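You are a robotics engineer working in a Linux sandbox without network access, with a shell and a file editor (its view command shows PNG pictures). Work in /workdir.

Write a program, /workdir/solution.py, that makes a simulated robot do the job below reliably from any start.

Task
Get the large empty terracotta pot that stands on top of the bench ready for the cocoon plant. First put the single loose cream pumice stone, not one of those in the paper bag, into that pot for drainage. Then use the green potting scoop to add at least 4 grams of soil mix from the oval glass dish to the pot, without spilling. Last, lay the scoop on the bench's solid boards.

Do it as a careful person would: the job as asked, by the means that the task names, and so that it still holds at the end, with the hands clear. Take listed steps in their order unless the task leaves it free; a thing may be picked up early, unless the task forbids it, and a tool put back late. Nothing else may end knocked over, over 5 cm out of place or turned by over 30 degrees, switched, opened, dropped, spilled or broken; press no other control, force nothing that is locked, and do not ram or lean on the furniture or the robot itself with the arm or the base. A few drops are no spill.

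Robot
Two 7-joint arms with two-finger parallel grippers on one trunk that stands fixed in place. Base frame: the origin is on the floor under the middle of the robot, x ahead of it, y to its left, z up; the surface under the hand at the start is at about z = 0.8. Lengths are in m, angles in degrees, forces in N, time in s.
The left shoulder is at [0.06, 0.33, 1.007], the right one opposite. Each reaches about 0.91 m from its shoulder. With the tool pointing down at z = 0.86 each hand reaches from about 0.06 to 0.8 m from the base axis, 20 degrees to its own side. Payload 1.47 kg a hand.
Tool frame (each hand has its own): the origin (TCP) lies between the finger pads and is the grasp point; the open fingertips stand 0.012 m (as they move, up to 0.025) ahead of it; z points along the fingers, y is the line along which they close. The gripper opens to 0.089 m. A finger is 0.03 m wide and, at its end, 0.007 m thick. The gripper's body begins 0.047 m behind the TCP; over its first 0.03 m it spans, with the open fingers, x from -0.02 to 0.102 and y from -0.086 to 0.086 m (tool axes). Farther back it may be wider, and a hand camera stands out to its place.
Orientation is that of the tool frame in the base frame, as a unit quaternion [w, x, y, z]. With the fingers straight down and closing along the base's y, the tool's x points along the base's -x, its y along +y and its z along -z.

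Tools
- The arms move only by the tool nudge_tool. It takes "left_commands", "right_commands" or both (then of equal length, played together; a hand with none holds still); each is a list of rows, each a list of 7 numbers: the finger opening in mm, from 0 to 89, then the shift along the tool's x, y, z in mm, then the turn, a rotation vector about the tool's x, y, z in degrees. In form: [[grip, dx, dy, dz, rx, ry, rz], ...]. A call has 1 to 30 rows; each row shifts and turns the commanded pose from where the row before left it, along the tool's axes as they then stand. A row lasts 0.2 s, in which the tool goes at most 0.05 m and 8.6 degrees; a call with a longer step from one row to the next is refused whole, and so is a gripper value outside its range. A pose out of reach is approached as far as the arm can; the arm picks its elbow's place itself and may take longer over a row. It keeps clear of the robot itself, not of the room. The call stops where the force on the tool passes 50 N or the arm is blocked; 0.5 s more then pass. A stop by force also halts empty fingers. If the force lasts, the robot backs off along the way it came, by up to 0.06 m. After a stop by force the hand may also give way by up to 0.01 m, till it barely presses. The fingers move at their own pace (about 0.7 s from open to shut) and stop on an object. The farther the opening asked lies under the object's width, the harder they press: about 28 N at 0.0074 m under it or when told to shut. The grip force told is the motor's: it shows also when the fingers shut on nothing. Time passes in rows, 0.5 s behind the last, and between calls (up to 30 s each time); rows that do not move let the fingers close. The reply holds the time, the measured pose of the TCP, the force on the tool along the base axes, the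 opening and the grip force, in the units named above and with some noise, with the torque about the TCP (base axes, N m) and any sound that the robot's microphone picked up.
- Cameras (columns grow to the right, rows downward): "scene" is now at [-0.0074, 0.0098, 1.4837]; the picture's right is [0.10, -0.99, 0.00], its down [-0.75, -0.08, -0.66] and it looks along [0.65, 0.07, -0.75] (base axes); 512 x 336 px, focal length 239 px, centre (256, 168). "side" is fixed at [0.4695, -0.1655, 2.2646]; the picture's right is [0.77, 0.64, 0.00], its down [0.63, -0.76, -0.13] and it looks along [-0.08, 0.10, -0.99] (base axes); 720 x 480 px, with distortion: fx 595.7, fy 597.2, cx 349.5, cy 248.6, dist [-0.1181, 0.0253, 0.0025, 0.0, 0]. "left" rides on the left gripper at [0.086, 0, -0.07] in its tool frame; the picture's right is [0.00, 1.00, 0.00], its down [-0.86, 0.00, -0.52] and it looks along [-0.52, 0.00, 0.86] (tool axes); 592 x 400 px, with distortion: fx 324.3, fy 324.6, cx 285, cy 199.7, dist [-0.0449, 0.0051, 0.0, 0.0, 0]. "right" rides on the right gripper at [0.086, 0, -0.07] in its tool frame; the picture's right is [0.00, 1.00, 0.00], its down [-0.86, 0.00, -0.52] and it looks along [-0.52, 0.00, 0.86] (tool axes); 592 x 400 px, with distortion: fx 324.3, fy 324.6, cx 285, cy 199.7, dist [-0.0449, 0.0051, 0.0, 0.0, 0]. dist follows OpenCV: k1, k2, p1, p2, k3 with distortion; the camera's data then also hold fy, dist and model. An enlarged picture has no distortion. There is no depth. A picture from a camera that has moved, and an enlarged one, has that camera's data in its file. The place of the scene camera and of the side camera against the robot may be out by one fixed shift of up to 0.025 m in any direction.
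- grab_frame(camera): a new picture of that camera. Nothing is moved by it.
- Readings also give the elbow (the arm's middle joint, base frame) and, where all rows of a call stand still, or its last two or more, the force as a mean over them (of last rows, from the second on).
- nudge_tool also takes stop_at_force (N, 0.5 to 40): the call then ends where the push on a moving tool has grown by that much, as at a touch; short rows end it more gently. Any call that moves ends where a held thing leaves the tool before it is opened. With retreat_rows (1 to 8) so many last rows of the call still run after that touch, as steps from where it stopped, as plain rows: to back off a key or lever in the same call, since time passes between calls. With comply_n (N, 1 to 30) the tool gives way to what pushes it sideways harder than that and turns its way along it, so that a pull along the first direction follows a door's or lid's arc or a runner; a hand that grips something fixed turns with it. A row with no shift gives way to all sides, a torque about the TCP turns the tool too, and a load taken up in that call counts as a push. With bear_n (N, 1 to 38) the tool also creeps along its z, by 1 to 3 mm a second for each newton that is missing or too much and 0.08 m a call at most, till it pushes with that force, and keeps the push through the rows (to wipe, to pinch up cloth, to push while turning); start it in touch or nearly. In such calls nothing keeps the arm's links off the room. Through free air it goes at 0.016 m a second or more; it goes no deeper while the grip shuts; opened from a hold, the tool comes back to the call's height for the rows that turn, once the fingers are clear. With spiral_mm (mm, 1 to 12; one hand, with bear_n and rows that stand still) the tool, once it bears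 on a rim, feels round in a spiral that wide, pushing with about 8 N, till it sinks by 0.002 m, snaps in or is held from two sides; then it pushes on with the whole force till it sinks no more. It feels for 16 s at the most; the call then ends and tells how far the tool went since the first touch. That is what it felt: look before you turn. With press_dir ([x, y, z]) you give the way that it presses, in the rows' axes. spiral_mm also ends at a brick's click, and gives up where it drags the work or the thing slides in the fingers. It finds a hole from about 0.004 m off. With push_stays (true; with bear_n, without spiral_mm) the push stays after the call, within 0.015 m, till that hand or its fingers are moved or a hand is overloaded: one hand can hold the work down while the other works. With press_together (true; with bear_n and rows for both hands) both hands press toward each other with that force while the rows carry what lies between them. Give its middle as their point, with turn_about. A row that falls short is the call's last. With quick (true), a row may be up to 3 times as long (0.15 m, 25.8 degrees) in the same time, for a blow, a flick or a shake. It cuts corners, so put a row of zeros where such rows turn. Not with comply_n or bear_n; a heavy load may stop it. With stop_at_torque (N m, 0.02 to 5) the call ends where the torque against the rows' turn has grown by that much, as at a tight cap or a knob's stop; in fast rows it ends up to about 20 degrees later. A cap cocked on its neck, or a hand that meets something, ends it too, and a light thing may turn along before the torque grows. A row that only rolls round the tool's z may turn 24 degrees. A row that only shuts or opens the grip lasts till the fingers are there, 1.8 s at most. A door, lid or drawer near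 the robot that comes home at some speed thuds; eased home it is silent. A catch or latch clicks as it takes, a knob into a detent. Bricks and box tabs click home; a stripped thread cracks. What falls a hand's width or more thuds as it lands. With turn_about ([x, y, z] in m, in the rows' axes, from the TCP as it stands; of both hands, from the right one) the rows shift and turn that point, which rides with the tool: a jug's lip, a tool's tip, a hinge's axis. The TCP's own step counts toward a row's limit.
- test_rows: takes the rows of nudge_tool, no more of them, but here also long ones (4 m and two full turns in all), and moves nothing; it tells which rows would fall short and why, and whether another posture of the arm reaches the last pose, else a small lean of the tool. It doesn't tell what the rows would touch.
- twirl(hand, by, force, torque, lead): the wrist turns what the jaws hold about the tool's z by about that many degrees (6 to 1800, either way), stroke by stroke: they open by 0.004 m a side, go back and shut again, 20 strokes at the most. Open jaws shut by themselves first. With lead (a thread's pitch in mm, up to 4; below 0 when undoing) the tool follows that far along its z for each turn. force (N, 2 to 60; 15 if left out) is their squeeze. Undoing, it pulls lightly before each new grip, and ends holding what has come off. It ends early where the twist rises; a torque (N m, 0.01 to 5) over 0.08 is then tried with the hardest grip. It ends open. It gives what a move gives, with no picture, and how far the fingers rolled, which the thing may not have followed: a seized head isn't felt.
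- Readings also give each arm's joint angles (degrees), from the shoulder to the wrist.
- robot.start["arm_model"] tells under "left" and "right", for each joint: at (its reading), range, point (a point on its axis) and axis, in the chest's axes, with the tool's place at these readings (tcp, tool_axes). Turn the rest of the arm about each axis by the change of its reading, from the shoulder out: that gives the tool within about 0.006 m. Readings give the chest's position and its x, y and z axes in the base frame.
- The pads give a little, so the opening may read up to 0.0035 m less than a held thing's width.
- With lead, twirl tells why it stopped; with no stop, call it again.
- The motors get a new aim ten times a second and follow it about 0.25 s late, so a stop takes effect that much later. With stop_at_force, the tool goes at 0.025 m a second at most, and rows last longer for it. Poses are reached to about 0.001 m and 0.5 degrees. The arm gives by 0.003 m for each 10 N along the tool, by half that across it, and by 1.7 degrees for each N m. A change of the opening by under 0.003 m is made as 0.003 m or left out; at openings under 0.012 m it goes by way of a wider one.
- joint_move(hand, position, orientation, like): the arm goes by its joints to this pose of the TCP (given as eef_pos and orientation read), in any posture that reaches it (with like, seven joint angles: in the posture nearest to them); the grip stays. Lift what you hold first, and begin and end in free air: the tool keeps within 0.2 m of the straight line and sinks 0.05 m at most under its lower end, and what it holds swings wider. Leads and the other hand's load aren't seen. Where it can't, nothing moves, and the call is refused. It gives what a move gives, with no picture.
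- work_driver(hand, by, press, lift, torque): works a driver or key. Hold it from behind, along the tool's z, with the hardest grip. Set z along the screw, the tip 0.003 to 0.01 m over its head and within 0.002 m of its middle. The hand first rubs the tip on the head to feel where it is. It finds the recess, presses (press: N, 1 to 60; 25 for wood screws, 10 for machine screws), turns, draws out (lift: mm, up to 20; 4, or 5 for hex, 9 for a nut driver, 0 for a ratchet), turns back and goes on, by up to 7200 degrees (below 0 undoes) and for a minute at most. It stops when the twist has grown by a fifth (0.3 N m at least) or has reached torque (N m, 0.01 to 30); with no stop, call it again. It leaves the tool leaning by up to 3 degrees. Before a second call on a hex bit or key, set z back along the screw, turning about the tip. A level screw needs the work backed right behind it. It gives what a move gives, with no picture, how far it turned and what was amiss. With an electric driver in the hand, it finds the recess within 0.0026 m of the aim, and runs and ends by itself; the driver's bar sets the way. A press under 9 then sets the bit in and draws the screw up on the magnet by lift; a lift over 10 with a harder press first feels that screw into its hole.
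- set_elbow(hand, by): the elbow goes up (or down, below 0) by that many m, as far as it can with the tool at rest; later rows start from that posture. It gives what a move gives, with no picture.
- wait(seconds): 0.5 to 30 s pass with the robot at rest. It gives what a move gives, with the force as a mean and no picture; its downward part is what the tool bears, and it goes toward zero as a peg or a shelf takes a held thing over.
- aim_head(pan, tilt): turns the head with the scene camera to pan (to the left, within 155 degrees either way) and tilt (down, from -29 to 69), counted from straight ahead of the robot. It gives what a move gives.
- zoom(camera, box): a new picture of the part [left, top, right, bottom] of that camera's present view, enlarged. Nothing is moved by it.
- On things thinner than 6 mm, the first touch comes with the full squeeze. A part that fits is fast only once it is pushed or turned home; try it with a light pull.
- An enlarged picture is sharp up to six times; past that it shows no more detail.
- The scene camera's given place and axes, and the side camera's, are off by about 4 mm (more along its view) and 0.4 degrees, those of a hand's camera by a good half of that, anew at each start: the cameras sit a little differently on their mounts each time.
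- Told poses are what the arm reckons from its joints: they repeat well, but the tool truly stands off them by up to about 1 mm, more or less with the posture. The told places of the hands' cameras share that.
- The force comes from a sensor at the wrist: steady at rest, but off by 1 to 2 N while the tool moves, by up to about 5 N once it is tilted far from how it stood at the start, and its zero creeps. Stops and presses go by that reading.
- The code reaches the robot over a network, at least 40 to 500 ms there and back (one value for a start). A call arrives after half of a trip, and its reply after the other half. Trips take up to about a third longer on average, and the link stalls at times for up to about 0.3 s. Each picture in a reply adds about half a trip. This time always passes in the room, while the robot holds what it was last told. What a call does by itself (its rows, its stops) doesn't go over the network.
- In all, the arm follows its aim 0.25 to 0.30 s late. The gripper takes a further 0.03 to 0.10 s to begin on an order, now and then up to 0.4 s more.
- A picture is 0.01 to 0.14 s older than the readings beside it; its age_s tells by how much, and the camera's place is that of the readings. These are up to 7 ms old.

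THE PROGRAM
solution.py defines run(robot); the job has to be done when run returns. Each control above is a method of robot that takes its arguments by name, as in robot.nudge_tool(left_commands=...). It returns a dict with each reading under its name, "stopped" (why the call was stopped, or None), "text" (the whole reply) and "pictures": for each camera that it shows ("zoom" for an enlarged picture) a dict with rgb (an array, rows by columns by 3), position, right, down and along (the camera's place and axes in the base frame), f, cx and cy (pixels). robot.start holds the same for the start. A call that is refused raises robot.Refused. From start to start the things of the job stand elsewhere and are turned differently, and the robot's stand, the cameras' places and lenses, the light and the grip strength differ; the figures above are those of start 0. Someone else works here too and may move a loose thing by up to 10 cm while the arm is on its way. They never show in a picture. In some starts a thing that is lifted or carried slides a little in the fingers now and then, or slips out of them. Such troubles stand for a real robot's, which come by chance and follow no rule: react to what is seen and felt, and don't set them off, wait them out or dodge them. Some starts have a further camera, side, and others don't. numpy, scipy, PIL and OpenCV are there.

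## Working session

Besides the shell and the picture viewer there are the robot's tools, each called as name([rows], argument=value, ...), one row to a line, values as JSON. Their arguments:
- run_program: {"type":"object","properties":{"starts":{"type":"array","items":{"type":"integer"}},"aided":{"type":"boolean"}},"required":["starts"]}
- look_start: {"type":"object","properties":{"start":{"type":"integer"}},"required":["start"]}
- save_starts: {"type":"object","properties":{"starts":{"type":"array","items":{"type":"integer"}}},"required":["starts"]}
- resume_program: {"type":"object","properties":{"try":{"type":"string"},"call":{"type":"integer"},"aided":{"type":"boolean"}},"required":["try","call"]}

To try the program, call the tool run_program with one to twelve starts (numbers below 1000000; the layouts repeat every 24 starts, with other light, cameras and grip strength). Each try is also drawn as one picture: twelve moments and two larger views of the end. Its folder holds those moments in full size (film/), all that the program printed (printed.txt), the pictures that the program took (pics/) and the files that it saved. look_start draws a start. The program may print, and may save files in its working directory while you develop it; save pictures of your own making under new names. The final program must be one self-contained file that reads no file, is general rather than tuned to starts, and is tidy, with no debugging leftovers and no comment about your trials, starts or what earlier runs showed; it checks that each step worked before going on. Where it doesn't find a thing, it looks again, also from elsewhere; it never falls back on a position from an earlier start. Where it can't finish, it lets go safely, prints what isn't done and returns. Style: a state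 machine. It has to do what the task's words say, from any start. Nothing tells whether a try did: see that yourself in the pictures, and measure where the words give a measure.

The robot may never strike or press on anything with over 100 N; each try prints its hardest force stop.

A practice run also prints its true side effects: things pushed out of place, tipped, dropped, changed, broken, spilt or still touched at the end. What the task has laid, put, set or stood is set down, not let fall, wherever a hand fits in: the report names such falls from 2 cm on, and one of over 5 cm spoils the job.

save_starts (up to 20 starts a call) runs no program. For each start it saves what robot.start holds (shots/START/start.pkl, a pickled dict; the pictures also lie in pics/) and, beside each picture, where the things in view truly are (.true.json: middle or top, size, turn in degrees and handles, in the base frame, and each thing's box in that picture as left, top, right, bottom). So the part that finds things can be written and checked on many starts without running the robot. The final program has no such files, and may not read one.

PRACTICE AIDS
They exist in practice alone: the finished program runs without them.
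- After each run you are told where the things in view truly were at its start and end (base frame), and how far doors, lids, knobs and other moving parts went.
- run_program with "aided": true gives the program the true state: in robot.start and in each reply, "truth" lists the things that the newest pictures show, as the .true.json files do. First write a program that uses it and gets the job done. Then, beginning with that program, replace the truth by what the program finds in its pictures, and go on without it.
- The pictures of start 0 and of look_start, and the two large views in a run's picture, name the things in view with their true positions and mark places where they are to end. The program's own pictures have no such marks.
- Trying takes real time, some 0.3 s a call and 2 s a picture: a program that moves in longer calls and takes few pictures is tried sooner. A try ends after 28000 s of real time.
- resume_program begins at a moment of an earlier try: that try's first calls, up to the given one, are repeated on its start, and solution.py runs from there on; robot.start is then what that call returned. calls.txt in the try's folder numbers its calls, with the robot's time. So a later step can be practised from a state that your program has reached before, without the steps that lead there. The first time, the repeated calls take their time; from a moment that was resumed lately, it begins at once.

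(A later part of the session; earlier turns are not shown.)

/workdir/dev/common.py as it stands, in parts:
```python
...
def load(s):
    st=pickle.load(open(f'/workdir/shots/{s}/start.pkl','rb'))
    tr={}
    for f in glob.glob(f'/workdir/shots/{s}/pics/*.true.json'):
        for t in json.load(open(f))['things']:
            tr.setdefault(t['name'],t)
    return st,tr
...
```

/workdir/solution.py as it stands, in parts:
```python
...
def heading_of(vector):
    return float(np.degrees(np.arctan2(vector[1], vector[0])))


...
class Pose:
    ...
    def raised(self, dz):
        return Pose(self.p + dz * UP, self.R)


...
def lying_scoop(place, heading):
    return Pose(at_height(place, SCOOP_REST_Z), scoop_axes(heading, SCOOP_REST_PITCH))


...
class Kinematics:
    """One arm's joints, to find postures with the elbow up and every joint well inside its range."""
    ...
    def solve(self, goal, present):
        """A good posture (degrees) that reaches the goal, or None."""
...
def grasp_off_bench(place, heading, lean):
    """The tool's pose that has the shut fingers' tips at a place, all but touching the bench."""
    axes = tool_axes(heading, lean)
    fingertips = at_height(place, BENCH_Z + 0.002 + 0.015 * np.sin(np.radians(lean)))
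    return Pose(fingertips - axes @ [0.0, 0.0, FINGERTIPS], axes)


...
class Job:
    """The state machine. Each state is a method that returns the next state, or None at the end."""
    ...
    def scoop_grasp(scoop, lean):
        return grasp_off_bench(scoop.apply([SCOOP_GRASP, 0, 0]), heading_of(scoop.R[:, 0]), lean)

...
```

run_program(starts=[132,133,134,135,136,137,138,139,140,141,142,143])

```text
start 132: the program ran to its end; ended at 132 s after 81 calls; force stops 0; side effects: none; picture: runs/018_start132/film.png
truly, at the start (base frame, m): pumice stone middle [0.409, 0.459, 0.811], turned 68.0 degrees; large terracotta pot middle [0.4, -0.1, 0.849], turned -90.0 degrees; green potting scoop middle [0.454, -0.341, 0.804], turned 82.0 degrees; oval glass dish middle [0.39, 0.15, 0.826], turned -90.0 degrees; potting bench top [0.46, 0.1, 0.8], turned -90.0 degrees; shrivelled leaf middle [0.543, -0.132, 0.803], turned -55.0 degrees; cream glazed pot middle [0.575, -0.285, 0.858], turned -90.0 degrees; cocoon plant leaf middle [0.528, 0.023, 0.805], turned 40.0 degrees; cocoon plant leaf middle [0.572, -0.053, 0.805], turned -140.0 degrees
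truly, at the end (base frame, m): pumice stone middle [0.405, -0.131, 0.815], turned -28.0 degrees; large terracotta pot middle [0.4, -0.1, 0.849], turned -90.0 degrees; green potting scoop middle [0.41, -0.387, 0.804], turned 60.0 degrees; oval glass dish middle [0.39, 0.15, 0.826], turned -90.0 degrees; potting bench top [0.46, 0.1, 0.8], turned -90.0 degrees; lid middle [0.6, 0.655, 0.894], turned -90.0 degrees; pebble cup middle [0.575, -0.445, 0.838], turned -90.0 degrees; fertiliser jar middle [0.6, 0.655, 0.849], turned -90.0 degrees; fertiliser saucer middle [0.625, 0.49, 0.809], turned -90.0 degrees; cream glazed pot middle [0.575, -0.285, 0.858], turned -90.0 degrees; tweezer spoon middle [0.581, 0.335, 0.805], turned 70.0 degrees; pot saucer middle [0.575, -0.66, 0.81], turned -90.0 degrees; sprung prong of the tweezer spoon middle [0.565, 0.311, 0.805], turned to -0.0 degrees (shut 0.0, open 15.0); moisture meter middle [0.675, -0.618, 0.813], turned -90.0 degrees
truly, parts that move: sprung prong of the tweezer spoon turns from 0 (shut) to 15 (open) degrees: -0 at the start, -0 to -0 on the way, -0 at the end; tool drawer slides from 0 (shut) to 320 (open) mm: 0 at the start, 0 to 0 on the way, 0 at the end; label drawer slides from 0 (shut) to 320 (open) mm: 0 at the start, 0 to 0 on the way, 0 at the end; kitchen scale tare button slides from 0 (shut) to 2 (open) mm: -0 at the start, -0 to -0 on the way, -0 at the end; cloth drawer slides from 0 (shut) to 320 (open) mm: 0 at the start, 0 to 0 on the way, 0 at the end
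soil area 33.8 poured 12.8 {'align_head': 1, 'survey': 2, 'find_stone': 1, 'pick_stone': 1, 'place_stone': 1, 'check_stone': 1, 'pick_scoop': 1, 'dig': 1, 'pour': 1, 'lay_scoop': 1, 'check_job': 1}
Done: the stone and the soil mix are in the pot, and the scoop lies on the bench.

start 133: the program ran to its end; ended at 183 s after 91 calls; force stops 0; side effects: none; picture: runs/018_start133/film.png
truly, at the start (base frame, m): pumice stone middle [0.453, 0.336, 0.811], turned 171.0 degrees; large terracotta pot middle [0.339, -0.154, 0.849], turned -16.0 degrees; green potting scoop middle [0.353, -0.384, 0.804], turned 108.0 degrees; oval glass dish middle [0.39, 0.1, 0.826], turned -90.0 degrees; potting bench top [0.46, 0.05, 0.8], turned -90.0 degrees; cream glazed pot middle [0.575, -0.335, 0.858], turned -90.0 degrees; shrivelled leaf middle [0.543, -0.182, 0.803], turned -55.0 degrees; pebble cup middle [0.575, -0.495, 0.838], turned -90.0 degrees; cocoon plant leaf middle [0.572, -0.103, 0.805], turned -140.0 degrees; cocoon plant leaf middle [0.528, -0.028, 0.805], turned 40.0 degrees; cocoon plant leaf middle [0.583, 0.041, 0.805], turned -70.0 degrees
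truly, at the end (base frame, m): pumice stone middle [0.359, -0.13, 0.815], turned 141.0 degrees; large terracotta pot middle [0.339, -0.154, 0.849], turned -16.0 degrees; green potting scoop middle [0.355, -0.398, 0.804], turned 60.0 degrees; oval glass dish middle [0.39, 0.1, 0.826], turned -90.0 degrees; potting bench top [0.46, 0.05, 0.8], turned -90.0 degrees; lid middle [0.6, 0.605, 0.894], turned -90.0 degrees; pebble cup middle [0.575, -0.495, 0.838], turned -90.0 degrees; fertiliser jar middle [0.6, 0.605, 0.849], turned -90.0 degrees; cream glazed pot middle [0.575, -0.335, 0.858], turned -90.0 degrees; fertiliser saucer middle [0.625, 0.44, 0.809], turned -90.0 degrees; kitchen scale tare button middle [0.509, 0.74, 0.819], slid to -0.0 (shut 0.0, open 0.002); moisture meter middle [0.675, -0.668, 0.813], turned -90.0 degrees; tweezer spoon middle [0.581, 0.285, 0.805], turned 70.0 degrees; pot saucer middle [0.575, -0.71, 0.81], turned -90.0 degrees; sprung prong of the tweezer spoon middle [0.565, 0.261, 0.805], turned to -0.0 degrees (shut 0.0, open 15.0)
truly, parts that move: sprung prong of the tweezer spoon turns from 0 (shut) to 15 (open) degrees: -0 at the start, -0 to -0 on the way, -0 at the end; kitchen scale tare button slides from 0 (shut) to 2 (open) mm: -0 at the start, -0 to -0 on the way, -0 at the end; label drawer slides from 0 (shut) to 320 (open) mm: 0 at the start, 0 to 0 on the way, 0 at the end; tool drawer slides from 0 (shut) to 320 (open) mm: 0 at the start, 0 to 0 on the way, 0 at the end; cloth drawer slides from 0 (shut) to 320 (open) mm: 0 at the start, 0 to 0 on the way, 0 at the end
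soil area 34.5 poured 16.6 {'align_head': 1, 'survey': 2, 'find_stone': 1, 'pick_stone': 1, 'place_stone': 1, 'check_stone': 1, 'pick_scoop': 1, 'dig': 1, 'pour': 1, 'lay_scoop': 1, 'check_job': 1}
Done: the stone and the soil mix are in the pot, and the scoop lies on the bench.

start 134: the program ran to its end; ended at 132 s after 82 calls; force stops 0; side effects: none; picture: runs/018_start134/film.png
truly, at the start (base frame, m): pumice stone middle [0.295, 0.269, 0.811], turned -150.0 degrees; large terracotta pot middle [0.467, -0.144, 0.849], turned -172.0 degrees; green potting scoop middle [0.333, -0.361, 0.804], turned 126.0 degrees; oval glass dish middle [0.44, 0.1, 0.826], turned -90.0 degrees; potting bench top [0.51, 0.05, 0.8], turned -90.0 degrees; cream glazed pot middle [0.625, -0.335, 0.858], turned -90.0 degrees; shrivelled leaf middle [0.593, -0.182, 0.803], turned -55.0 degrees; pebble cup middle [0.625, -0.495, 0.838], turned -90.0 degrees; cocoon plant leaf middle [0.622, -0.103, 0.805], turned -140.0 degrees; cocoon plant leaf middle [0.578, -0.028, 0.805], turned 40.0 degrees
truly, at the end (base frame, m): pumice stone middle [0.469, -0.145, 0.818], turned 169.0 degrees; large terracotta pot middle [0.467, -0.144, 0.849], turned -172.0 degrees; green potting scoop middle [0.38, -0.36, 0.804], turned 60.0 degrees; oval glass dish middle [0.44, 0.1, 0.826], turned -90.0 degrees; potting bench top [0.51, 0.05, 0.8], turned -90.0 degrees; lid middle [0.65, 0.605, 0.894], turned -90.0 degrees; pebble cup middle [0.625, -0.495, 0.838], turned -90.0 degrees; fertiliser jar middle [0.65, 0.605, 0.849], turned -90.0 degrees; cream glazed pot middle [0.625, -0.335, 0.858], turned -90.0 degrees; fertiliser saucer middle [0.675, 0.44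, 0.809], turned -90.0 degrees; kitchen scale tare button middle [0.559, 0.74, 0.819], slid to -0.0 (shut 0.0, open 0.002)
truly, parts that move: kitchen scale tare button slides from 0 (shut) to 2 (open) mm: -0 at the start, -0 to -0 on the way, -0 at the end; tool drawer slides from 0 (shut) to 320 (open) mm: 0 at the start, 0 to 0 on the way, 0 at the end; sprung prong of the tweezer spoon turns from 0 (shut) to 15 (open) degrees: -0 at the start, -0 to -0 on the way, -0 at the end; label drawer slides from 0 (shut) to 320 (open) mm: 0 at the start, 0 to 0 on the way, 0 at the end; cloth drawer slides from 0 (shut) to 320 (open) mm: 0 at the start, 0 to 0 on the way, 0 at the end
soil area 37.4 poured 12.1 {'align_head': 1, 'survey': 2, 'find_stone': 1, 'pick_stone': 1, 'place_stone': 1, 'check_stone': 1, 'pick_scoop': 1, 'dig': 1, 'pour': 1, 'lay_scoop': 1, 'check_job': 1}
Done: the stone and the soil mix are in the pot, and the scoop lies on the bench.

start 135: the program ran to its end; ended at 147 s after 81 calls; force stops 0; side effects: none; picture: runs/018_start135/film.png
truly, at the start (base frame, m): pumice stone middle [0.344, 0.489, 0.811], turned 114.0 degrees; large terracotta pot middle [0.367, -0.191, 0.849], turned -164.0 degrees; green potting scoop middle [0.377, -0.441, 0.804], turned 141.0 degrees; oval glass dish middle [0.39, 0.1, 0.826], turned -90.0 degrees; potting bench top [0.46, 0.05, 0.8], turned -90.0 degrees; cocoon plant leaf middle [0.528, -0.028, 0.805], turned 40.0 degrees; cocoon plant leaf middle [0.583, 0.041, 0.805], turned -70.0 degrees; sprung prong of the tweezer spoon middle [0.565, 0.261, 0.805], turned to -0.0 degrees (shut 0.0, open 15.0); shrivelled leaf middle [0.543, -0.182, 0.803], turned -55.0 degrees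; cream glazed pot middle [0.575, -0.335, 0.858], turned -90.0 degrees; tool drawer middle [0.416, 0.05, 0.705], slid to 0.0 (shut 0.0, open 0.32); cocoon plant leaf middle [0.572, -0.103, 0.805], turned -140.0 degrees; tweezer spoon middle [0.581, 0.285, 0.805], turned 70.0 degrees
truly, at the end (base frame, m): pumice stone middle [0.345, -0.183, 0.816], turned 114.0 degrees; large terracotta pot middle [0.367, -0.191, 0.849], turned -164.0 degrees; green potting scoop middle [0.381, -0.441, 0.804], turned 60.0 degrees; oval glass dish middle [0.39, 0.1, 0.826], turned -90.0 degrees; potting bench top [0.46, 0.05, 0.8], turned -90.0 degrees; lid middle [0.6, 0.605, 0.894], turned -90.0 degrees; pebble cup middle [0.575, -0.495, 0.838], turned -90.0 degrees; fertiliser jar middle [0.6, 0.605, 0.849], turned -90.0 degrees; cream glazed pot middle [0.575, -0.335, 0.858], turned -90.0 degrees; fertiliser saucer middle [0.625, 0.44, 0.809], turned -90.0 degrees; kitchen scale tare button middle [0.509, 0.74, 0.819], slid to -0.0 (shut 0.0, open 0.002); moisture meter middle [0.675, -0.668, 0.813], turned -90.0 degrees; tweezer spoon middle [0.581, 0.285, 0.805], turned 70.0 degrees; pot saucer middle [0.575, -0.71, 0.81], turned -90.0 degrees; sprung prong of the tweezer spoon middle [0.565, 0.261, 0.805], turned to -0.0 degrees (shut 0.0, open 15.0)
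truly, parts that move: sprung prong of the tweezer spoon turns from 0 (shut) to 15 (open) degrees: -0 at the start, -0 to -0 on the way, -0 at the end; tool drawer slides from 0 (shut) to 320 (open) mm: 0 at the start, 0 to 0 on the way, 0 at the end; kitchen scale tare button slides from 0 (shut) to 2 (open) mm: -0 at the start, -0 to -0 on the way, -0 at the end; label drawer slides from 0 (shut) to 320 (open) mm: 0 at the start, 0 to 0 on the way, 0 at the end; cloth drawer slides from 0 (shut) to 320 (open) mm: 0 at the start, 0 to 0 on the way, 0 at the end
soil area 30.8 poured 11.2 {'align_head': 1, 'survey': 2, 'find_stone': 1, 'pick_stone': 1, 'place_stone': 1, 'check_stone': 1, 'pick_scoop': 1, 'dig': 1, 'pour': 1, 'lay_scoop': 1, 'check_job': 1}
Done: the stone and the soil mix are in the pot, and the scoop lies on the bench.

start 136: the program ran to its end; ended at 131 s after 81 calls; force stops 0; side effects: none; picture: runs/018_start136/film.png
truly, at the start (base frame, m): pumice stone middle [0.569, 0.399, 0.811], turned -92.0 degrees; large terracotta pot middle [0.375, -0.146, 0.849], turned 30.0 degrees; green potting scoop middle [0.397, -0.35, 0.804], turned 40.0 degrees; oval glass dish middle [0.44, 0.15, 0.826], turned -90.0 degrees; potting bench top [0.51, 0.1, 0.8], turned -90.0 degrees; cream glazed pot middle [0.625, -0.285, 0.858], turned -90.0 degrees; shrivelled leaf middle [0.593, -0.132, 0.803], turned -55.0 degrees; pebble cup middle [0.625, -0.445, 0.838], turned -90.0 degrees; cocoon plant leaf middle [0.622, -0.053, 0.805], turned -140.0 degrees; cocoon plant leaf middle [0.578, 0.023, 0.805], turned 40.0 degrees
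truly, at the end (base frame, m): pumice stone middle [0.391, -0.146, 0.819], turned -106.0 degrees; large terracotta pot middle [0.375, -0.146, 0.849], turned 30.0 degrees; green potting scoop middle [0.442, -0.381, 0.804], turned 60.0 degrees; oval glass dish middle [0.44, 0.15, 0.826], turned -90.0 degrees; potting bench top [0.51, 0.1, 0.8], turned -90.0 degrees; lid middle [0.65, 0.655, 0.894], turned -90.0 degrees; pebble cup middle [0.625, -0.445, 0.838], turned -90.0 degrees; fertiliser jar middle [0.65, 0.655, 0.849], turned -90.0 degrees; cream glazed pot middle [0.625, -0.285, 0.858], turned -90.0 degrees; fertiliser saucer middle [0.675, 0.49, 0.809], turned -90.0 degrees; pot saucer middle [0.625, -0.66, 0.81], turned -90.0 degrees; tweezer spoon middle [0.631, 0.335, 0.805], turned 70.0 degrees; sprung prong of the tweezer spoon middle [0.615, 0.311, 0.805], turned to -0.0 degrees (shut 0.0, open 15.0)
truly, parts that move: sprung prong of the tweezer spoon turns from 0 (shut) to 15 (open) degrees: -0 at the start, -0 to -0 on the way, -0 at the end; label drawer slides from 0 (shut) to 320 (open) mm: 0 at the start, 0 to 0 on the way, 0 at the end; tool drawer slides from 0 (shut) to 320 (open) mm: 0 at the start, 0 to 0 on the way, 0 at the end; cloth drawer slides from 0 (shut) to 320 (open) mm: 0 at the start, 0 to 0 on the way, 0 at the end
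soil area 31.0 poured 13.9 {'align_head': 1, 'survey': 2, 'find_stone': 1, 'pick_stone': 1, 'place_stone': 1, 'check_stone': 1, 'pick_scoop': 1, 'dig': 1, 'pour': 1, 'lay_scoop': 1, 'check_job': 1}
Done: the stone and the soil mix are in the pot, and the scoop lies on the bench.

start 137: the program ran to its end; ended at 147 s after 111 calls; force stops 0; side effects: none; picture: runs/018_start137/film.png
truly, at the start (base frame, m): pumice stone middle [0.237, 0.481, 0.811], turned 87.0 degrees; large terracotta pot middle [0.34, -0.113, 0.849], turned 61.0 degrees; green potting scoop middle [0.456, -0.363, 0.804], turned -78.0 degrees; oval glass dish middle [0.39, 0.15, 0.826], turned -90.0 degrees; potting bench top [0.46, 0.1, 0.8], turned -90.0 degrees; cocoon plant leaf middle [0.528, 0.022, 0.805], turned 40.0 degrees; cocoon plant leaf middle [0.583, 0.091, 0.805], turned -70.0 degrees; cream glazed pot middle [0.575, -0.285, 0.858], turned -90.0 degrees; shrivelled leaf middle [0.543, -0.132, 0.803], turned -55.0 degrees; cocoon plant leaf middle [0.572, -0.053, 0.805], turned -140.0 degrees; sprung prong of the tweezer spoon middle [0.565, 0.311, 0.805], turned to -0.0 degrees (shut 0.0, open 15.0)
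truly, at the end (base frame, m): pumice stone middle [0.237, 0.481, 0.811], turned 87.0 degrees; large terracotta pot middle [0.34, -0.113, 0.849], turned 61.0 degrees; green potting scoop middle [0.456, -0.363, 0.804], turned -78.0 degrees; oval glass dish middle [0.39, 0.15, 0.826], turned -90.0 degrees; potting bench top [0.46, 0.1, 0.8], turned -90.0 degrees; lid middle [0.6, 0.655, 0.894], turned -90.0 degrees; pebble cup middle [0.575, -0.445, 0.838], turned -90.0 degrees; fertiliser jar middle [0.6, 0.655, 0.849], turned -90.0 degrees; fertiliser saucer middle [0.625, 0.49, 0.809], turned -90.0 degrees; cream glazed pot middle [0.575, -0.285, 0.858], turned -90.0 degrees; tweezer spoon middle [0.581, 0.335, 0.805], turned 70.0 degrees; pot saucer middle [0.575, -0.66, 0.81], turned -90.0 degrees; sprung prong of the tweezer spoon middle [0.565, 0.311, 0.805], turned to -0.0 degrees (shut 0.0, open 15.0); moisture meter middle [0.675, -0.618, 0.813], turned -90.0 degrees
truly, parts that move: sprung prong of the tweezer spoon turns from 0 (shut) to 15 (open) degrees: -0 at the start, -0 to -0 on the way, -0 at the end; label drawer slides from 0 (shut) to 320 (open) mm: 0 at the start, 0 to 0 on the way, 0 at the end; kitchen scale tare button slides from 0 (shut) to 2 (open) mm: -0 at the start, -0 to -0 on the way, -0 at the end; tool drawer slides from 0 (shut) to 320 (open) mm: 0 at the start, 0 to 0 on the way, 0 at the end; cloth drawer slides from 0 (shut) to 320 (open) mm: 0 at the start, 0 to 0 on the way, 0 at the end
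pick_stone: the stone is not where it seemed to be
pick_stone: the place is out of the left hand's reach
find_stone: the stone is not to be seen
pick_stone: the stone is not where it seemed to be
pick_stone: the stone is not where it seemed to be
find_stone: the stone is not to be seen
pick_stone: the stone is not where it seemed to be
Not done: the stone is not in the pot; the pot is not seen to hold 4 g of soil mix; the scoop has not been laid on the boards.

start 138: the program ran to its end; ended at 158 s after 91 calls; force stops 0; side effects: none; picture: runs/018_start138/film.png
truly, at the start (base frame, m): pumice stone middle [0.512, 0.345, 0.811], turned 18.0 degrees; large terracotta pot middle [0.312, -0.162, 0.849], turned 148.0 degrees; green potting scoop middle [0.421, -0.35, 0.804], turned -52.0 degrees; oval glass dish middle [0.39, 0.1, 0.826], turned -90.0 degrees; potting bench top [0.46, 0.05, 0.8], turned -90.0 degrees; cocoon plant leaf middle [0.528, -0.027, 0.805], turned 40.0 degrees; cocoon plant leaf middle [0.583, 0.041, 0.805], turned -70.0 degrees; cream glazed pot middle [0.575, -0.335, 0.858], turned -90.0 degrees; shrivelled leaf middle [0.543, -0.182, 0.803], turned -55.0 degrees; cocoon plant leaf middle [0.572, -0.103, 0.805], turned -140.0 degrees
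truly, at the end (base frame, m): pumice stone middle [0.32, -0.158, 0.818], turned 14.0 degrees; large terracotta pot middle [0.312, -0.162, 0.849], turned 148.0 degrees; green potting scoop middle [0.404, -0.347, 0.804], turned 60.0 degrees; oval glass dish middle [0.39, 0.1, 0.826], turned -90.0 degrees; potting bench top [0.46, 0.05, 0.8], turned -90.0 degrees; lid middle [0.6, 0.605, 0.894], turned -90.0 degrees; pebble cup middle [0.575, -0.495, 0.838], turned -90.0 degrees; fertiliser jar middle [0.6, 0.605, 0.849], turned -90.0 degrees; cream glazed pot middle [0.575, -0.335, 0.858], turned -90.0 degrees; fertiliser saucer middle [0.625, 0.44, 0.809], turned -90.0 degrees; kitchen scale tare button middle [0.509, 0.74, 0.819], slid to -0.0 (shut 0.0, open 0.002); moisture meter middle [0.675, -0.668, 0.813], turned -90.0 degrees; tweezer spoon middle [0.581, 0.285, 0.805], turned 70.0 degrees; pot saucer middle [0.575, -0.71, 0.81], turned -90.0 degrees; sprung prong of the tweezer spoon middle [0.565, 0.261, 0.805], turned to -0.0 degrees (shut 0.0, open 15.0)
truly, parts that move: kitchen scale tare button slides from 0 (shut) to 2 (open) mm: -0 at the start, -0 to -0 on the way, -0 at the end; sprung prong of the tweezer spoon turns from 0 (shut) to 15 (open) degrees: -0 at the start, -0 to -0 on the way, -0 at the end; label drawer slides from 0 (shut) to 320 (open) mm: 0 at the start, 0 to 0 on the way, 0 at the end; tool drawer slides from 0 (shut) to 320 (open) mm: 0 at the start, 0 to 0 on the way, 0 at the end; cloth drawer slides from 0 (shut) to 320 (open) mm: 0 at the start, 0 to 0 on the way, 0 at the end
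soil area 38.5 poured 15.7 {'align_head': 1, 'survey': 2, 'find_stone': 1, 'pick_stone': 1, 'place_stone': 1, 'check_stone': 1, 'pick_scoop': 1, 'dig': 1, 'pour': 1, 'lay_scoop': 1, 'check_job': 1}
Done: the stone and the soil mix are in the pot, and the scoop lies on the bench.

start 139: the program ran to its end; ended at 50 s after 36 calls; force stops 0; side effects: none; picture: runs/018_start139/film.png
truly, at the start (base frame, m): pumice stone middle [0.259, 0.318, 0.811], turned 108.0 degrees; large terracotta pot middle [0.431, -0.169, 0.849], turned -178.0 degrees; green potting scoop middle [0.414, -0.433, 0.804], turned 106.0 degrees; oval glass dish middle [0.346, 0.112, 0.826], turned 101.0 degrees; potting bench top [0.46, 0.05, 0.8], turned -90.0 degrees; cocoon plant leaf middle [0.528, -0.027, 0.805], turned 40.0 degrees; cocoon plant leaf middle [0.583, 0.041, 0.805], turned -70.0 degrees; cocoon plant leaf middle [0.572, -0.103, 0.805], turned -140.0 degrees; tool drawer middle [0.416, 0.05, 0.705], slid to 0.0 (shut 0.0, open 0.32); shrivelled leaf middle [0.543, -0.182, 0.803], turned -55.0 degrees; sprung prong of the tweezer spoon middle [0.565, 0.261, 0.805], turned to -0.0 degrees (shut 0.0, open 15.0); cream glazed pot middle [0.575, -0.335, 0.858], turned -90.0 degrees; tweezer spoon middle [0.581, 0.285, 0.805], turned 70.0 degrees
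truly, at the end (base frame, m): pumice stone middle [0.259, 0.318, 0.811], turned 108.0 degrees; large terracotta pot middle [0.431, -0.169, 0.849], turned -178.0 degrees; green potting scoop middle [0.414, -0.433, 0.804], turned 106.0 degrees; oval glass dish middle [0.346, 0.112, 0.826], turned 101.0 degrees; potting bench top [0.46, 0.05, 0.8], turned -90.0 degrees; lid middle [0.6, 0.605, 0.894], turned -90.0 degrees; pebble cup middle [0.575, -0.495, 0.838], turned -90.0 degrees; fertiliser jar middle [0.6, 0.605, 0.849], turned -90.0 degrees; cream glazed pot middle [0.575, -0.335, 0.858], turned -90.0 degrees; fertiliser saucer middle [0.625, 0.44, 0.809], turned -90.0 degrees; kitchen scale tare button middle [0.509, 0.74, 0.819], slid to -0.0 (shut 0.0, open 0.002); moisture meter middle [0.675, -0.668, 0.813], turned -90.0 degrees; tweezer spoon middle [0.581, 0.285, 0.805], turned 70.0 degrees; pot saucer middle [0.575, -0.71, 0.81], turned -90.0 degrees; sprung prong of the tweezer spoon middle [0.565, 0.261, 0.805], turned to -0.0 degrees (shut 0.0, open 15.0)
truly, parts that move: tool drawer slides from 0 (shut) to 320 (open) mm: 0 at the start, 0 to 0 on the way, 0 at the end; sprung prong of the tweezer spoon turns from 0 (shut) to 15 (open) degrees: -0 at the start, -0 to -0 on the way, -0 at the end; kitchen scale tare button slides from 0 (shut) to 2 (open) mm: -0 at the start, -0 to -0 on the way, -0 at the end
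pick_stone: the place is out of the left hand's reach
pick_stone: the place is out of the left hand's reach
pick_stone: the place is out of the left hand's reach
pick_stone: the place is out of the left hand's reach
pick_stone: the place is out of the left hand's reach
pick_stone: the place is out of the left hand's reach
pick_stone: the place is out of the left hand's reach
Not done: the stone is not in the pot; the pot is not seen to hold 4 g of soil mix; the scoop has not been laid on the boards.

start 140: the program ran to its end; ended at 130 s after 81 calls; force stops 0; side effects: none; picture: runs/018_start140/film.png
truly, at the start (base frame, m): pumice stone middle [0.292, 0.507, 0.811], turned 119.0 degrees; large terracotta pot middle [0.295, -0.152, 0.849], turned 178.0 degrees; green potting scoop middle [0.344, -0.291, 0.804], turned -12.0 degrees; oval glass dish middle [0.39, 0.1, 0.826], turned -90.0 degrees; potting bench top [0.46, 0.05, 0.8], turned -90.0 degrees
truly, at the end (base frame, m): pumice stone middle [0.288, -0.15, 0.818], turned 39.0 degrees; large terracotta pot middle [0.295, -0.152, 0.849], turned 178.0 degrees; green potting scoop middle [0.359, -0.304, 0.804], turned 60.0 degrees; oval glass dish middle [0.39, 0.1, 0.826], turned -90.0 degrees; potting bench top [0.46, 0.05, 0.8], turned -90.0 degrees; lid middle [0.6, 0.605, 0.894], turned -90.0 degrees; pebble cup middle [0.575, -0.495, 0.838], turned -90.0 degrees; fertiliser jar middle [0.6, 0.605, 0.849], turned -90.0 degrees; cream glazed pot middle [0.575, -0.335, 0.858], turned -90.0 degrees; fertiliser saucer middle [0.625, 0.44, 0.809], turned -90.0 degrees; kitchen scale tare button middle [0.509, 0.74, 0.819], slid to -0.0 (shut 0.0, open 0.002);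 moisture meter middle [0.675, -0.668, 0.813], turned -90.0 degrees; tweezer spoon middle [0.581, 0.285, 0.805], turned 70.0 degrees; pot saucer middle [0.575, -0.71, 0.81], turned -90.0 degrees; sprung prong of the tweezer spoon middle [0.565, 0.261, 0.805], turned to -0.0 degrees (shut 0.0, open 15.0)
truly, parts that move: sprung prong of the tweezer spoon turns from 0 (shut) to 15 (open) degrees: -0 at the start, -0 to -0 on the way, -0 at the end; kitchen scale tare button slides from 0 (shut) to 2 (open) mm: -0 at the start, -0 to -0 on the way, -0 at the end; label drawer slides from 0 (shut) to 320 (open) mm: 0 at the start, 0 to 0 on the way, 0 at the end; tool drawer slides from 0 (shut) to 320 (open) mm: 0 at the start, 0 to 0 on the way, 0 at the end; cloth drawer slides from 0 (shut) to 320 (open) mm: 0 at the start, 0 to 0 on the way, 0 at the end
soil area 32.9 poured 11.5 {'align_head': 1, 'survey': 2, 'find_stone': 1, 'pick_stone': 1, 'place_stone': 1, 'check_stone': 1, 'pick_scoop': 1, 'dig': 1, 'pour': 1, 'lay_scoop': 1, 'check_job': 1}
Done: the stone and the soil mix are in the pot, and the scoop lies on the bench.

start 141: the program ran to its end; ended at 138 s after 82 calls; force stops 0; side effects: none; picture: runs/018_start141/film.png
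truly, at the start (base frame, m): pumice stone middle [0.301, 0.503, 0.811], turned 88.0 degrees; large terracotta pot middle [0.409, -0.197, 0.849], turned 39.0 degrees; green potting scoop middle [0.286, -0.397, 0.804], turned 57.0 degrees; oval glass dish middle [0.353, 0.151, 0.826], turned -93.0 degrees; potting bench top [0.46, 0.05, 0.8], turned -90.0 degrees; shrivelled leaf middle [0.543, -0.182, 0.803], turned -55.0 degrees; cream glazed pot middle [0.575, -0.335, 0.858], turned -90.0 degrees; cocoon plant leaf middle [0.528, -0.028, 0.805], turned 40.0 degrees; cocoon plant leaf middle [0.572, -0.103, 0.805], turned -140.0 degrees; sprung prong of the tweezer spoon middle [0.565, 0.261, 0.805], turned to -0.0 degrees (shut 0.0, open 15.0); cocoon plant leaf middle [0.583, 0.041, 0.805], turned -70.0 degrees; tweezer spoon middle [0.581, 0.285, 0.805], turned 70.0 degrees; tool drawer middle [0.416, 0.05, 0.705], slid to 0.0 (shut 0.0, open 0.32)
truly, at the end (base frame, m): pumice stone middle [0.397, -0.195, 0.818], turned 50.0 degrees; large terracotta pot middle [0.409, -0.197, 0.849], turned 39.0 degrees; green potting scoop middle [0.331, -0.426, 0.804], turned 60.0 degrees; oval glass dish middle [0.353, 0.151, 0.826], turned -93.0 degrees; potting bench top [0.46, 0.05, 0.8], turned -90.0 degrees; lid middle [0.6, 0.605, 0.894], turned -90.0 degrees; pebble cup middle [0.575, -0.495, 0.838], turned -90.0 degrees; fertiliser jar middle [0.6, 0.605, 0.849], turned -90.0 degrees; cream glazed pot middle [0.575, -0.335, 0.858], turned -90.0 degrees; fertiliser saucer middle [0.625, 0.44, 0.809], turned -90.0 degrees; kitchen scale tare button middle [0.509, 0.74, 0.819], slid to -0.0 (shut 0.0, open 0.002); moisture meter middle [0.675, -0.668, 0.813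], turned -90.0 degrees; tweezer spoon middle [0.581, 0.285, 0.805], turned 70.0 degrees; pot saucer middle [0.575, -0.71, 0.81], turned -90.0 degrees; sprung prong of the tweezer spoon middle [0.565, 0.261, 0.805], turned to -0.0 degrees (shut 0.0, open 15.0)
truly, parts that move: sprung prong of the tweezer spoon turns from 0 (shut) to 15 (open) degrees: -0 at the start, -0 to -0 on the way, -0 at the end; tool drawer slides from 0 (shut) to 320 (open) mm: 0 at the start, 0 to 0 on the way, 0 at the end; kitchen scale tare button slides from 0 (shut) to 2 (open) mm: -0 at the start, -0 to -0 on the way, -0 at the end; label drawer slides from 0 (shut) to 320 (open) mm: 0 at the start, 0 to 0 on the way, 0 at the end; cloth drawer slides from 0 (shut) to 320 (open) mm: 0 at the start, 0 to 0 on the way, 0 at the end
soil area 37.7 poured 13.3 {'align_head': 1, 'survey': 2, 'find_stone': 1, 'pick_stone': 1, 'place_stone': 1, 'check_stone': 1, 'pick_scoop': 1, 'dig': 1, 'pour': 1, 'lay_scoop': 1, 'check_job': 1}
Done: the stone and the soil mix are in the pot, and the scoop lies on the bench.

start 142: the program ran to its end; ended at 135 s after 81 calls; force stops 0; side effects: none; picture: runs/018_start142/film.png
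truly, at the start (base frame, m): pumice stone middle [0.521, 0.513, 0.811], turned 36.0 degrees; large terracotta pot middle [0.4, -0.15, 0.849], turned -90.0 degrees; green potting scoop middle [0.321, -0.328, 0.804], turned -20.0 degrees; oval glass dish middle [0.39, 0.1, 0.826], turned -90.0 degrees; potting bench top [0.46, 0.05, 0.8], turned -90.0 degrees; shrivelled leaf middle [0.543, -0.182, 0.803], turned -55.0 degrees; sprung prong of the tweezer spoon middle [0.565, 0.261, 0.805], turned to -0.0 degrees (shut 0.0, open 15.0); cream glazed pot middle [0.575, -0.335, 0.858], turned -90.0 degrees; cocoon plant leaf middle [0.528, -0.028, 0.805], turned 40.0 degrees; cocoon plant leaf middle [0.583, 0.041, 0.805], turned -70.0 degrees; cocoon plant leaf middle [0.572, -0.103, 0.805], turned -140.0 degrees; tweezer spoon middle [0.581, 0.285, 0.805], turned 70.0 degrees
truly, at the end (base frame, m): pumice stone middle [0.392, -0.156, 0.818], turned -137.0 degrees; large terracotta pot middle [0.4, -0.15, 0.849], turned -90.0 degrees; green potting scoop middle [0.334, -0.372, 0.804], turned 60.0 degrees; oval glass dish middle [0.39, 0.1, 0.826], turned -90.0 degrees; potting bench top [0.46, 0.05, 0.8], turned -90.0 degrees; lid middle [0.6, 0.605, 0.894], turned -90.0 degrees; pebble cup middle [0.575, -0.495, 0.838], turned -90.0 degrees; fertiliser jar middle [0.6, 0.605, 0.849], turned -90.0 degrees; cream glazed pot middle [0.575, -0.335, 0.858], turned -90.0 degrees; fertiliser saucer middle [0.625, 0.44, 0.809], turned -90.0 degrees; kitchen scale tare button middle [0.509, 0.74, 0.819], slid to -0.0 (shut 0.0, open 0.002); moisture meter middle [0.675, -0.668, 0.813], turned -90.0 degrees; tweezer spoon middle [0.581, 0.285, 0.805], turned 70.0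 degrees; pot saucer middle [0.575, -0.71, 0.81], turned -90.0 degrees; sprung prong of the tweezer spoon middle [0.565, 0.261, 0.805], turned to -0.0 degrees (shut 0.0, open 15.0)
truly, parts that move: sprung prong of the tweezer spoon turns from 0 (shut) to 15 (open) degrees: -0 at the start, -0 to -0 on the way, -0 at the end; kitchen scale tare button slides from 0 (shut) to 2 (open) mm: -0 at the start, -0 to -0 on the way, -0 at the end; tool drawer slides from 0 (shut) to 320 (open) mm: 0 at the start, 0 to 0 on the way, 0 at the end; label drawer slides from 0 (shut) to 320 (open) mm: 0 at the start, 0 to 0 on the way, 0 at the end; cloth drawer slides from 0 (shut) to 320 (open) mm: 0 at the start, 0 to 0 on the way, 0 at the end
soil area 36.7 poured 11.4 {'align_head': 1, 'survey': 2, 'find_stone': 1, 'pick_stone': 1, 'place_stone': 1, 'check_stone': 1, 'pick_scoop': 1, 'dig': 1, 'pour': 1, 'lay_scoop': 1, 'check_job': 1}
Done: the stone and the soil mix are in the pot, and the scoop lies on the bench.

start 143: the program ran to its end; ended at 126 s after 81 calls; force stops 0; side effects: none; picture: runs/018_start143/film.png
truly, at the start (base frame, m): pumice stone middle [0.463, 0.384, 0.811], turned 78.0 degrees; large terracotta pot middle [0.361, -0.157, 0.849], turned 166.0 degrees; green potting scoop middle [0.346, -0.367, 0.804], turned 33.0 degrees; oval glass dish middle [0.44, 0.1, 0.826], turned -90.0 degrees; potting bench top [0.51, 0.05, 0.8], turned -90.0 degrees; cocoon plant leaf middle [0.578, -0.027, 0.805], turned 40.0 degrees; cocoon plant leaf middle [0.633, 0.041, 0.805], turned -70.0 degrees; sprung prong of the tweezer spoon middle [0.615, 0.261, 0.805], turned to -0.0 degrees (shut 0.0, open 15.0); tool drawer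 middle [0.466, 0.05, 0.705], slid to 0.0 (shut 0.0, open 0.32)
truly, at the end (base frame, m): pumice stone middle [0.375, -0.182, 0.815], turned 58.0 degrees; large terracotta pot middle [0.361, -0.157, 0.849], turned 166.0 degrees; green potting scoop middle [0.391, -0.425, 0.804], turned 59.0 degrees; oval glass dish middle [0.44, 0.1, 0.826], turned -90.0 degrees; potting bench top [0.51, 0.05, 0.8], turned -90.0 degrees; lid middle [0.65, 0.605, 0.894], turned -90.0 degrees; pebble cup middle [0.625, -0.495, 0.838], turned -90.0 degrees; fertiliser jar middle [0.65, 0.605, 0.849], turned -90.0 degrees; cream glazed pot middle [0.625, -0.335, 0.858], turned -90.0 degrees; fertiliser saucer middle [0.675, 0.44, 0.809], turned -90.0 degrees; kitchen scale tare button middle [0.559, 0.74, 0.819], slid to -0.0 (shut 0.0, open 0.002)
truly, parts that move: sprung prong of the tweezer spoon turns from 0 (shut) to 15 (open) degrees: -0 at the start, -0 to -0 on the way, -0 at the end; tool drawer slides from 0 (shut) to 320 (open) mm: 0 at the start, 0 to 0 on the way, 0 at the end; kitchen scale tare button slides from 0 (shut) to 2 (open) mm: -0 at the start, -0 to -0 on the way, -0 at the end; label drawer slides from 0 (shut) to 320 (open) mm: 0 at the start, 0 to 0 on the way, 0 at the end; cloth drawer slides from 0 (shut) to 320 (open) mm: 0 at the start, 0 to 0 on the way, 0 at the end
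soil area 28.4 poured 12.3 {'align_head': 1, 'survey': 2, 'find_stone': 1, 'pick_stone': 1, 'place_stone': 1, 'check_stone': 1, 'pick_scoop': 1, 'dig': 1, 'pour': 1, 'lay_scoop': 1, 'check_job': 1}
Done: the stone and the soil mix are in the pot, and the scoop lies on the bench.
```

```bash
cd /workdir/runs; grep -vE "^(pot|dish|scoop)" 018_start137/log.txt | cut -c1-150 | sed -n 7,30p; ls 018_start137/pics | grep png | head -20 | tr '\n' ' '; python - <<'E'
import cv2,numpy as np
a=cv2.imread('018_start137/pics/010_zoom.png'); b=cv2.imread('018_start137/pics/015_left.png')
print(a.shape, None if b is None else b.shape)
a=cv2.resize(a,(int(a.shape[1]*400/a.shape[0]),400))
cv2.imwrite('/tmp/m.png',np.hstack([a,b]))
E
```

```text
  joint t 13.5 right (0.4402 -0.4991 1.16) w 0.0888 (4 -10 -24 95 -4 94 -20) None
== find_stone 13.5
stones (0.3784 (0.2329 0.493)) (0.1424 (0.5823 0.6517)) (0.1399 (0.3738 0.258))
== pick_stone 13.5
  nudge t 17 left (0.4403 0.5003 1.16) w 0.0547 F (0.1 0.4 0.1) (6 -11 -26 95 -5 94 -20) None
  joint t 19 left (0.2325 0.493 1.05) w 0.0547 (-33 -49 -7 142 -5 87 -8) None
  nudge t 20.3 left (0.2334 0.4933 0.9872) w 0.0547 F (0.3 0 0) (-33 -50 -8 153 -6 77 -8) None
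stones (0.6704 (0.2398 0.4826)) (0.0356 (0.2196 0.4493)) (0.028 (0.1535 0.3563))
  nudge t 21.9 left (0.2405 0.4821 0.9016) w 0.0547 F (0.1 -0.2 0.6) (-32 -47 -8 166 -7 61 -6) None
stones (0.2383 (0.2387 0.4821)) (0.0844 (0.1749 0.3711)) (0.0824 (0.1629 0.3592))
!! the stone is not where it seemed to be
== recover 21.9
  nudge t 23.3 left (0.2394 0.4822 0.9592) w 0.0547 F (0.4 0.3 0.3) (-32 -51 -7 158 -6 73 -6) None
  nudge t 24.6 left (0.2397 0.4822 0.9593) w 0.0888 F (0.1 0.2 0.1) (-32 -50 -7 158 -6 73 -6) None
  nudge t 26.3 right (0.4401 -0.5 1.16) w 0.0888 F (-0.3 0 -0.4) (4 -10 -24 95 -4 94 -20) None
== survey 26.3
  nudge t 27.8 left (0.2397 0.4819 1.051) w 0.0888 F (0.1 0.2 0) (-31 -50 -6 142 -5 87 -6) None
  joint t 29.7 left (0.4405 0.5003 1.16) w 0.0888 (-10 -9 -12 95 -2 94 -22) None
== find_stone 29.7
stones (0.3977 (0.233 0.493)) (0.1913 (0.5828 0.6516)) (0.1771 (0.5938 0.6764))
stones (0.173 (0.3271 0.2503)) (0.1721 (0.453 0.227)) (0.1627 (0.4532 0.0951))
stones (0.2689 (0.5652 -0.134)) (0.1983 (0.4831 -0.448)) (0.1335 (0.6307 -0.3763))
  joint t 34.5 left (0.401 0.3913 1.141) w 0.0888 (-7 -44 -2 133 -3 66 2) None
stones (0.1783 (0.3442 0.276)) (0.1663 (0.6612 0.1513)) (0.1448 (0.591 0.55))
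000_left.png 000_right.png 000_scene.png 000_side.png 005_scene.png 007_right.png 010_scene.png 011_zoom.png 016_left.png 018_left.png 026_scene.png 027_zoom.png 028_zoom.png 029_zoom.png 031_left.png 034_left.png 037_right.png 040_right.png 045_scene.png 046_zoom.png [ WARN:0@0.007] global loadsave.cpp:275 findDecoder imread_('018_start137/pics/010_zoom.png'): can't open/read file: check file path/integrity
[ WARN:0@0.008] global loadsave.cpp:275 findDecoder imread_('018_start137/pics/015_left.png'): can't open/read file: check file path/integrity
Traceback (most recent call last):
  File "<stdin>", line 3, in <module>
AttributeError: 'NoneType' object has no attribute 'shape'
```

View /tmp/m.png

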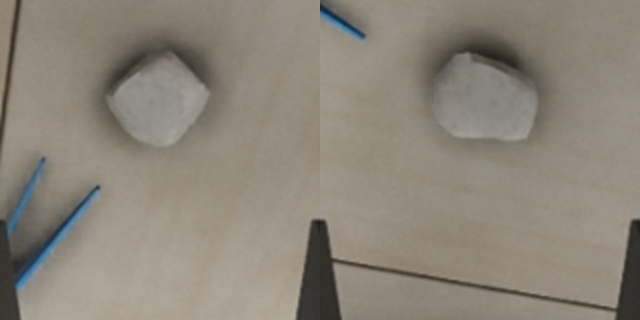

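```bash
cd /workdir/runs; python - <<'E'
import cv2,numpy as np
a,b,c=[cv2.imread('018_start137/pics/'+f) for f in ('011_zoom.png','016_left.png','018_left.png')]
a=cv2.resize(a,(int(a.shape[1]*400/a.shape[0]),400))
cv2.imwrite('/tmp/m.png',np.hstack([a,b[:,100:480],c[:,100:480]]))
E
```

```text
(no output)
```

View /tmp/m.png

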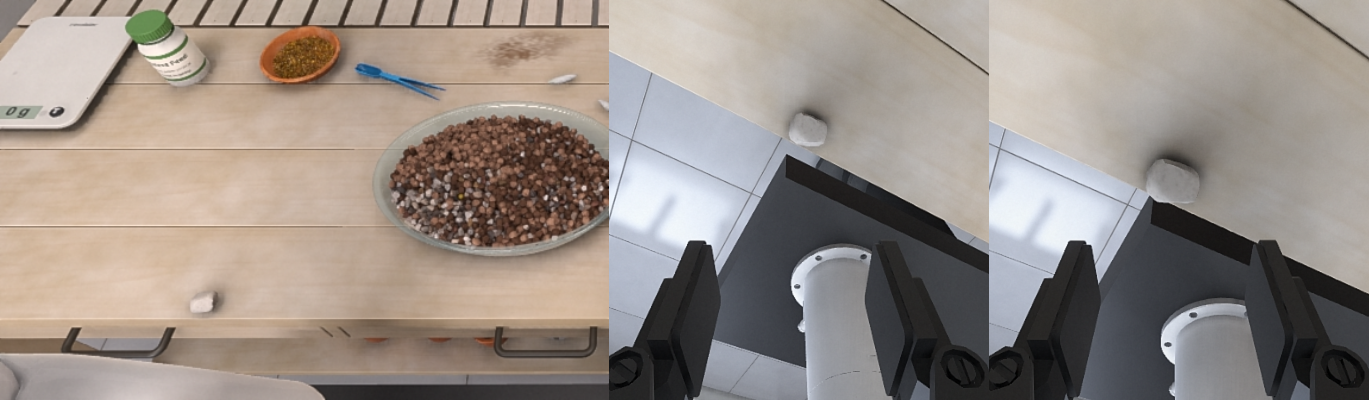

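```bash
cd /workdir/dev; cat common.py; ls ../runs/018_start137; cat > t20.py <<'E'
import sys,os,time; sys.path.insert(0,'/workdir'); os.chdir('/tmp')
import solution as S, numpy as np, pickle
st=pickle.load(open('/workdir/shots/19/start.pkl','rb'))
K=S.Kinematics(st,'left'); pres=[0,-10,-20,95,-4,94,-21]
t=time.time()
for y in (0.2,0.33,0.45,0.6):
  for x in (0.22,0.25,0.28):
    p=np.array([x,y,.811]); away=S.heading_of(p-K.points[1]); out=[]
    for lean in (0,-12,-20,15,28):
        ok=[sw for sw in range(-180,180,45) if K.solve(S.grasp_off_bench(p,away+sw,lean),pres) and K.solve(S.grasp_off_bench(p,away+sw,lean).raised(.25),pres)]
        out.append('%d:%s'%(lean,','.join(map(str,ok)) if len(ok)<7 else 'all'))
    print(x,y,' | '.join(out))
print(time.time()-t)
K=S.Kinematics(st,'right')
for y in (-0.25,-0.33,-0.45):
  for x in (0.25,0.28,0.31,0.34):
    out=[]
    for h in range(-180,180,30):
        sc=S.lying_scoop([x,y,0],h)
        l=next((l for l in (26,19,12,4,-4,-12) if K.solve(S.Job.scoop_grasp(sc,l),pres) and K.solve(S.Job.scoop_grasp(sc,l).raised(.22),pres)),None)
        out.append('%4s'%l)
    print(x,y,' '.join(out))
E
python t20.py
```

```text
import pickle, json, glob, numpy as np, cv2
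def load(s):
    st=pickle.load(open(f'/workdir/shots/{s}/start.pkl','rb'))
    tr={}
    for f in glob.glob(f'/workdir/shots/{s}/pics/*.true.json'):
        for t in json.load(open(f))['things']:
            tr.setdefault(t['name'],t)
    return st,tr
def montage(ims,cols,path):
    h=max(i.shape[0] for i in ims); w=max(i.shape[1] for i in ims)
    rows=(len(ims)+cols-1)//cols
    M=np.zeros((rows*h,cols*w,3),np.uint8)
    for k,i in enumerate(ims):
        r,c=divmod(k,cols); M[r*h:r*h+i.shape[0],c*w:c*w+i.shape[1]]=i
    cv2.imwrite(path,M[:,:,::-1])
def pk(s,n,run='014'):
    d=pickle.load(open(f'/workdir/runs/{run}_start{s}/{n}.pkl','rb'))
    t=d.get('truth') or []; t=t['things'] if isinstance(t,dict) else t
    return d['pic'],d['state'],{x['name']:x for x in t}
bench1.png
bench2.png
bench3.png
bench4.png
bench5.png
bench6.png
bench7.png
bench8.png
calls.txt
film
film.png
log.txt
pics
printed.txt
solution.py
0.22 0.2 0:-180 | -12:-45,0,45 | -20:-90,-45,0,45,90 | 15:-180,-135,135 | 28:-180,-135,-90,90,135
0.25 0.2 0:all | -12:-90,-45,0,45,90 | -20:-90,-45,0,45,90 | 15:-180,-135,-90,90,135 | 28:-180,-135,-90,90,135
0.28 0.2 0:all | -12:all | -20:-90,-45,0,45,90 | 15:-180,-135,-90,90,135 | 28:-180,-135,-90,90,135
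0.22 0.33 0: | -12: | -20:-45,0,45 | 15:-180,-135,135 | 28:-180,-135,135
0.25 0.33 0: | -12:-45,0,45 | -20:-45,0,45 | 15:-180,-135,135 | 28:-180,-135,-90,90,135
0.28 0.33 0:-180,-135,135 | -12:-90,-45,0,45,90 | -20:-90,-45,0,45,90 | 15:-180,-135,-90,90,135 | 28:-180,-135,-90,90,135
0.22 0.45 0: | -12:-45,0,45 | -20:-90,-45,0,45 | 15:-180,-135,135 | 28:-180,-135,-90,90,135
0.25 0.45 0:all | -12:-90,-45,0,45,90 | -20:-90,-45,0,45,90 | 15:-180,-135,-90,90,135 | 28:-180,-135,-90,90,135
0.28 0.45 0:all | -12:-90,-45,0,45,90 | -20:-90,-45,0,45,90 | 15:-180,-135,-90,90,135 | 28:-180,-135,-90,90,135
0.22 0.6 0:all | -12:all | -20:all | 15:all | 28:all
0.25 0.6 0:all | -12:all | -20:all | 15:all | 28:all
0.28 0.6 0:all | -12:all | -20:all | 15:all | 28:all
31.67252826690674
0.25 -0.25   26   26   26   26   26  -12  -12  -12  -12  -12   26   26
0.28 -0.25   26   26   26   26   26   -4   -4   -4   -4   26   26   26
0.31 -0.25   26   26   26   26   26   12    4    4    4   26   26   26
0.34 -0.25   19   19   26   26   26   26   12   12   26   26   26   26
0.25 -0.33   26   26   26   26 None  -12  -12  -12  -12   26   26   26
0.28 -0.33   26   26   26   26   -4   -4   -4   -4   -4   26   26   26
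0.31 -0.33   26   26   26   26   12    4    4    4   12   26   26   26
0.34 -0.33   19   26   26   26   26   12    4   12   26   26   26   26
0.25 -0.45   26   26   26   -4   -4   -4   -4   -4   26   26   26   26
0.28 -0.45   26   26   26   26    4    4    4    4   26   26   26   26
0.31 -0.45   26   26   26   26   12    4   12   26   26   26   26   19
0.34 -0.45   26   26   26   26   26   19   19   26   26   26   26   26
```

```bash
cd /workdir/dev; head -22 ../runs/018_start137/calls.txt | cut -c1-100; cat ../runs/018_start137/pics/011_zoom.json | tr -d ' \n' | cut -c1-500; echo; for s in 132 133 134 135 136 138 140 141 142 143; do echo -n "$s "; grep ^dish ../runs/018_start$s/log.txt | tr -d '()' | awk '{printf "%.2f(%.3f,%.3f,%s) ",$2,$3,$4,$6} END{print ""}'; done
```

```text
1 3.2 s joint_move
2 6.5 s joint_move
3 7.8 s aim_head
4 8.1 s grab_frame
5 10.5 s joint_move
6 10.7 s grab_frame
7 13.5 s joint_move
8 13.8 s grab_frame
9 15.2 s zoom
10 17.0 s nudge_tool
11 19.0 s joint_move
12 20.3 s nudge_tool
13 20.4 s grab_frame
14 21.9 s nudge_tool
15 22.1 s grab_frame
16 23.3 s nudge_tool
17 24.6 s nudge_tool
18 26.3 s nudge_tool
19 27.8 s nudge_tool
20 29.7 s joint_move
21 29.9 s grab_frame
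22 31.4 s zoom
{"position":[-0.0149,0.0002,1.4741],"right":[0.0017,-1.0,0.0],"down":[-0.8193,-0.0014,-0.5734],"along":[0.5734,0.001,-0.8193],"f":498.3,"cx":529.4,"cy":131.8,"age_s":0.022}

132 0.86(0.394,0.154,80) 0.86(0.394,0.154,80) 0.86(0.394,0.154,90) 
133 0.88(0.392,0.100,80) 0.88(0.392,0.100,80) 0.88(0.392,0.102,80) 0.84(0.388,0.100,90) 
134 0.87(0.440,0.100,90) 0.88(0.440,0.100,90) 0.89(0.440,0.100,90) 
135 0.89(0.394,0.102,80) 0.89(0.394,0.102,80) 0.88(0.394,0.104,80) 
136 0.89(0.444,0.152,90) 0.89(0.444,0.152,90) 0.89(0.442,0.154,90) 
138 0.88(0.394,0.102,80) 0.88(0.394,0.102,80) 0.88(0.394,0.102,80) 0.85(0.390,0.102,80) 
140 0.87(0.386,0.100,90) 0.86(0.386,0.098,90) 0.87(0.386,0.100,90) 
141 0.89(0.354,0.150,80) 0.89(0.354,0.150,80) 0.89(0.352,0.150,80) 
142 0.87(0.392,0.096,90) 0.87(0.392,0.096,90) 0.88(0.392,0.096,90) 
143 0.87(0.438,0.100,80) 0.87(0.438,0.100,80) 0.88(0.438,0.102,80) 
```

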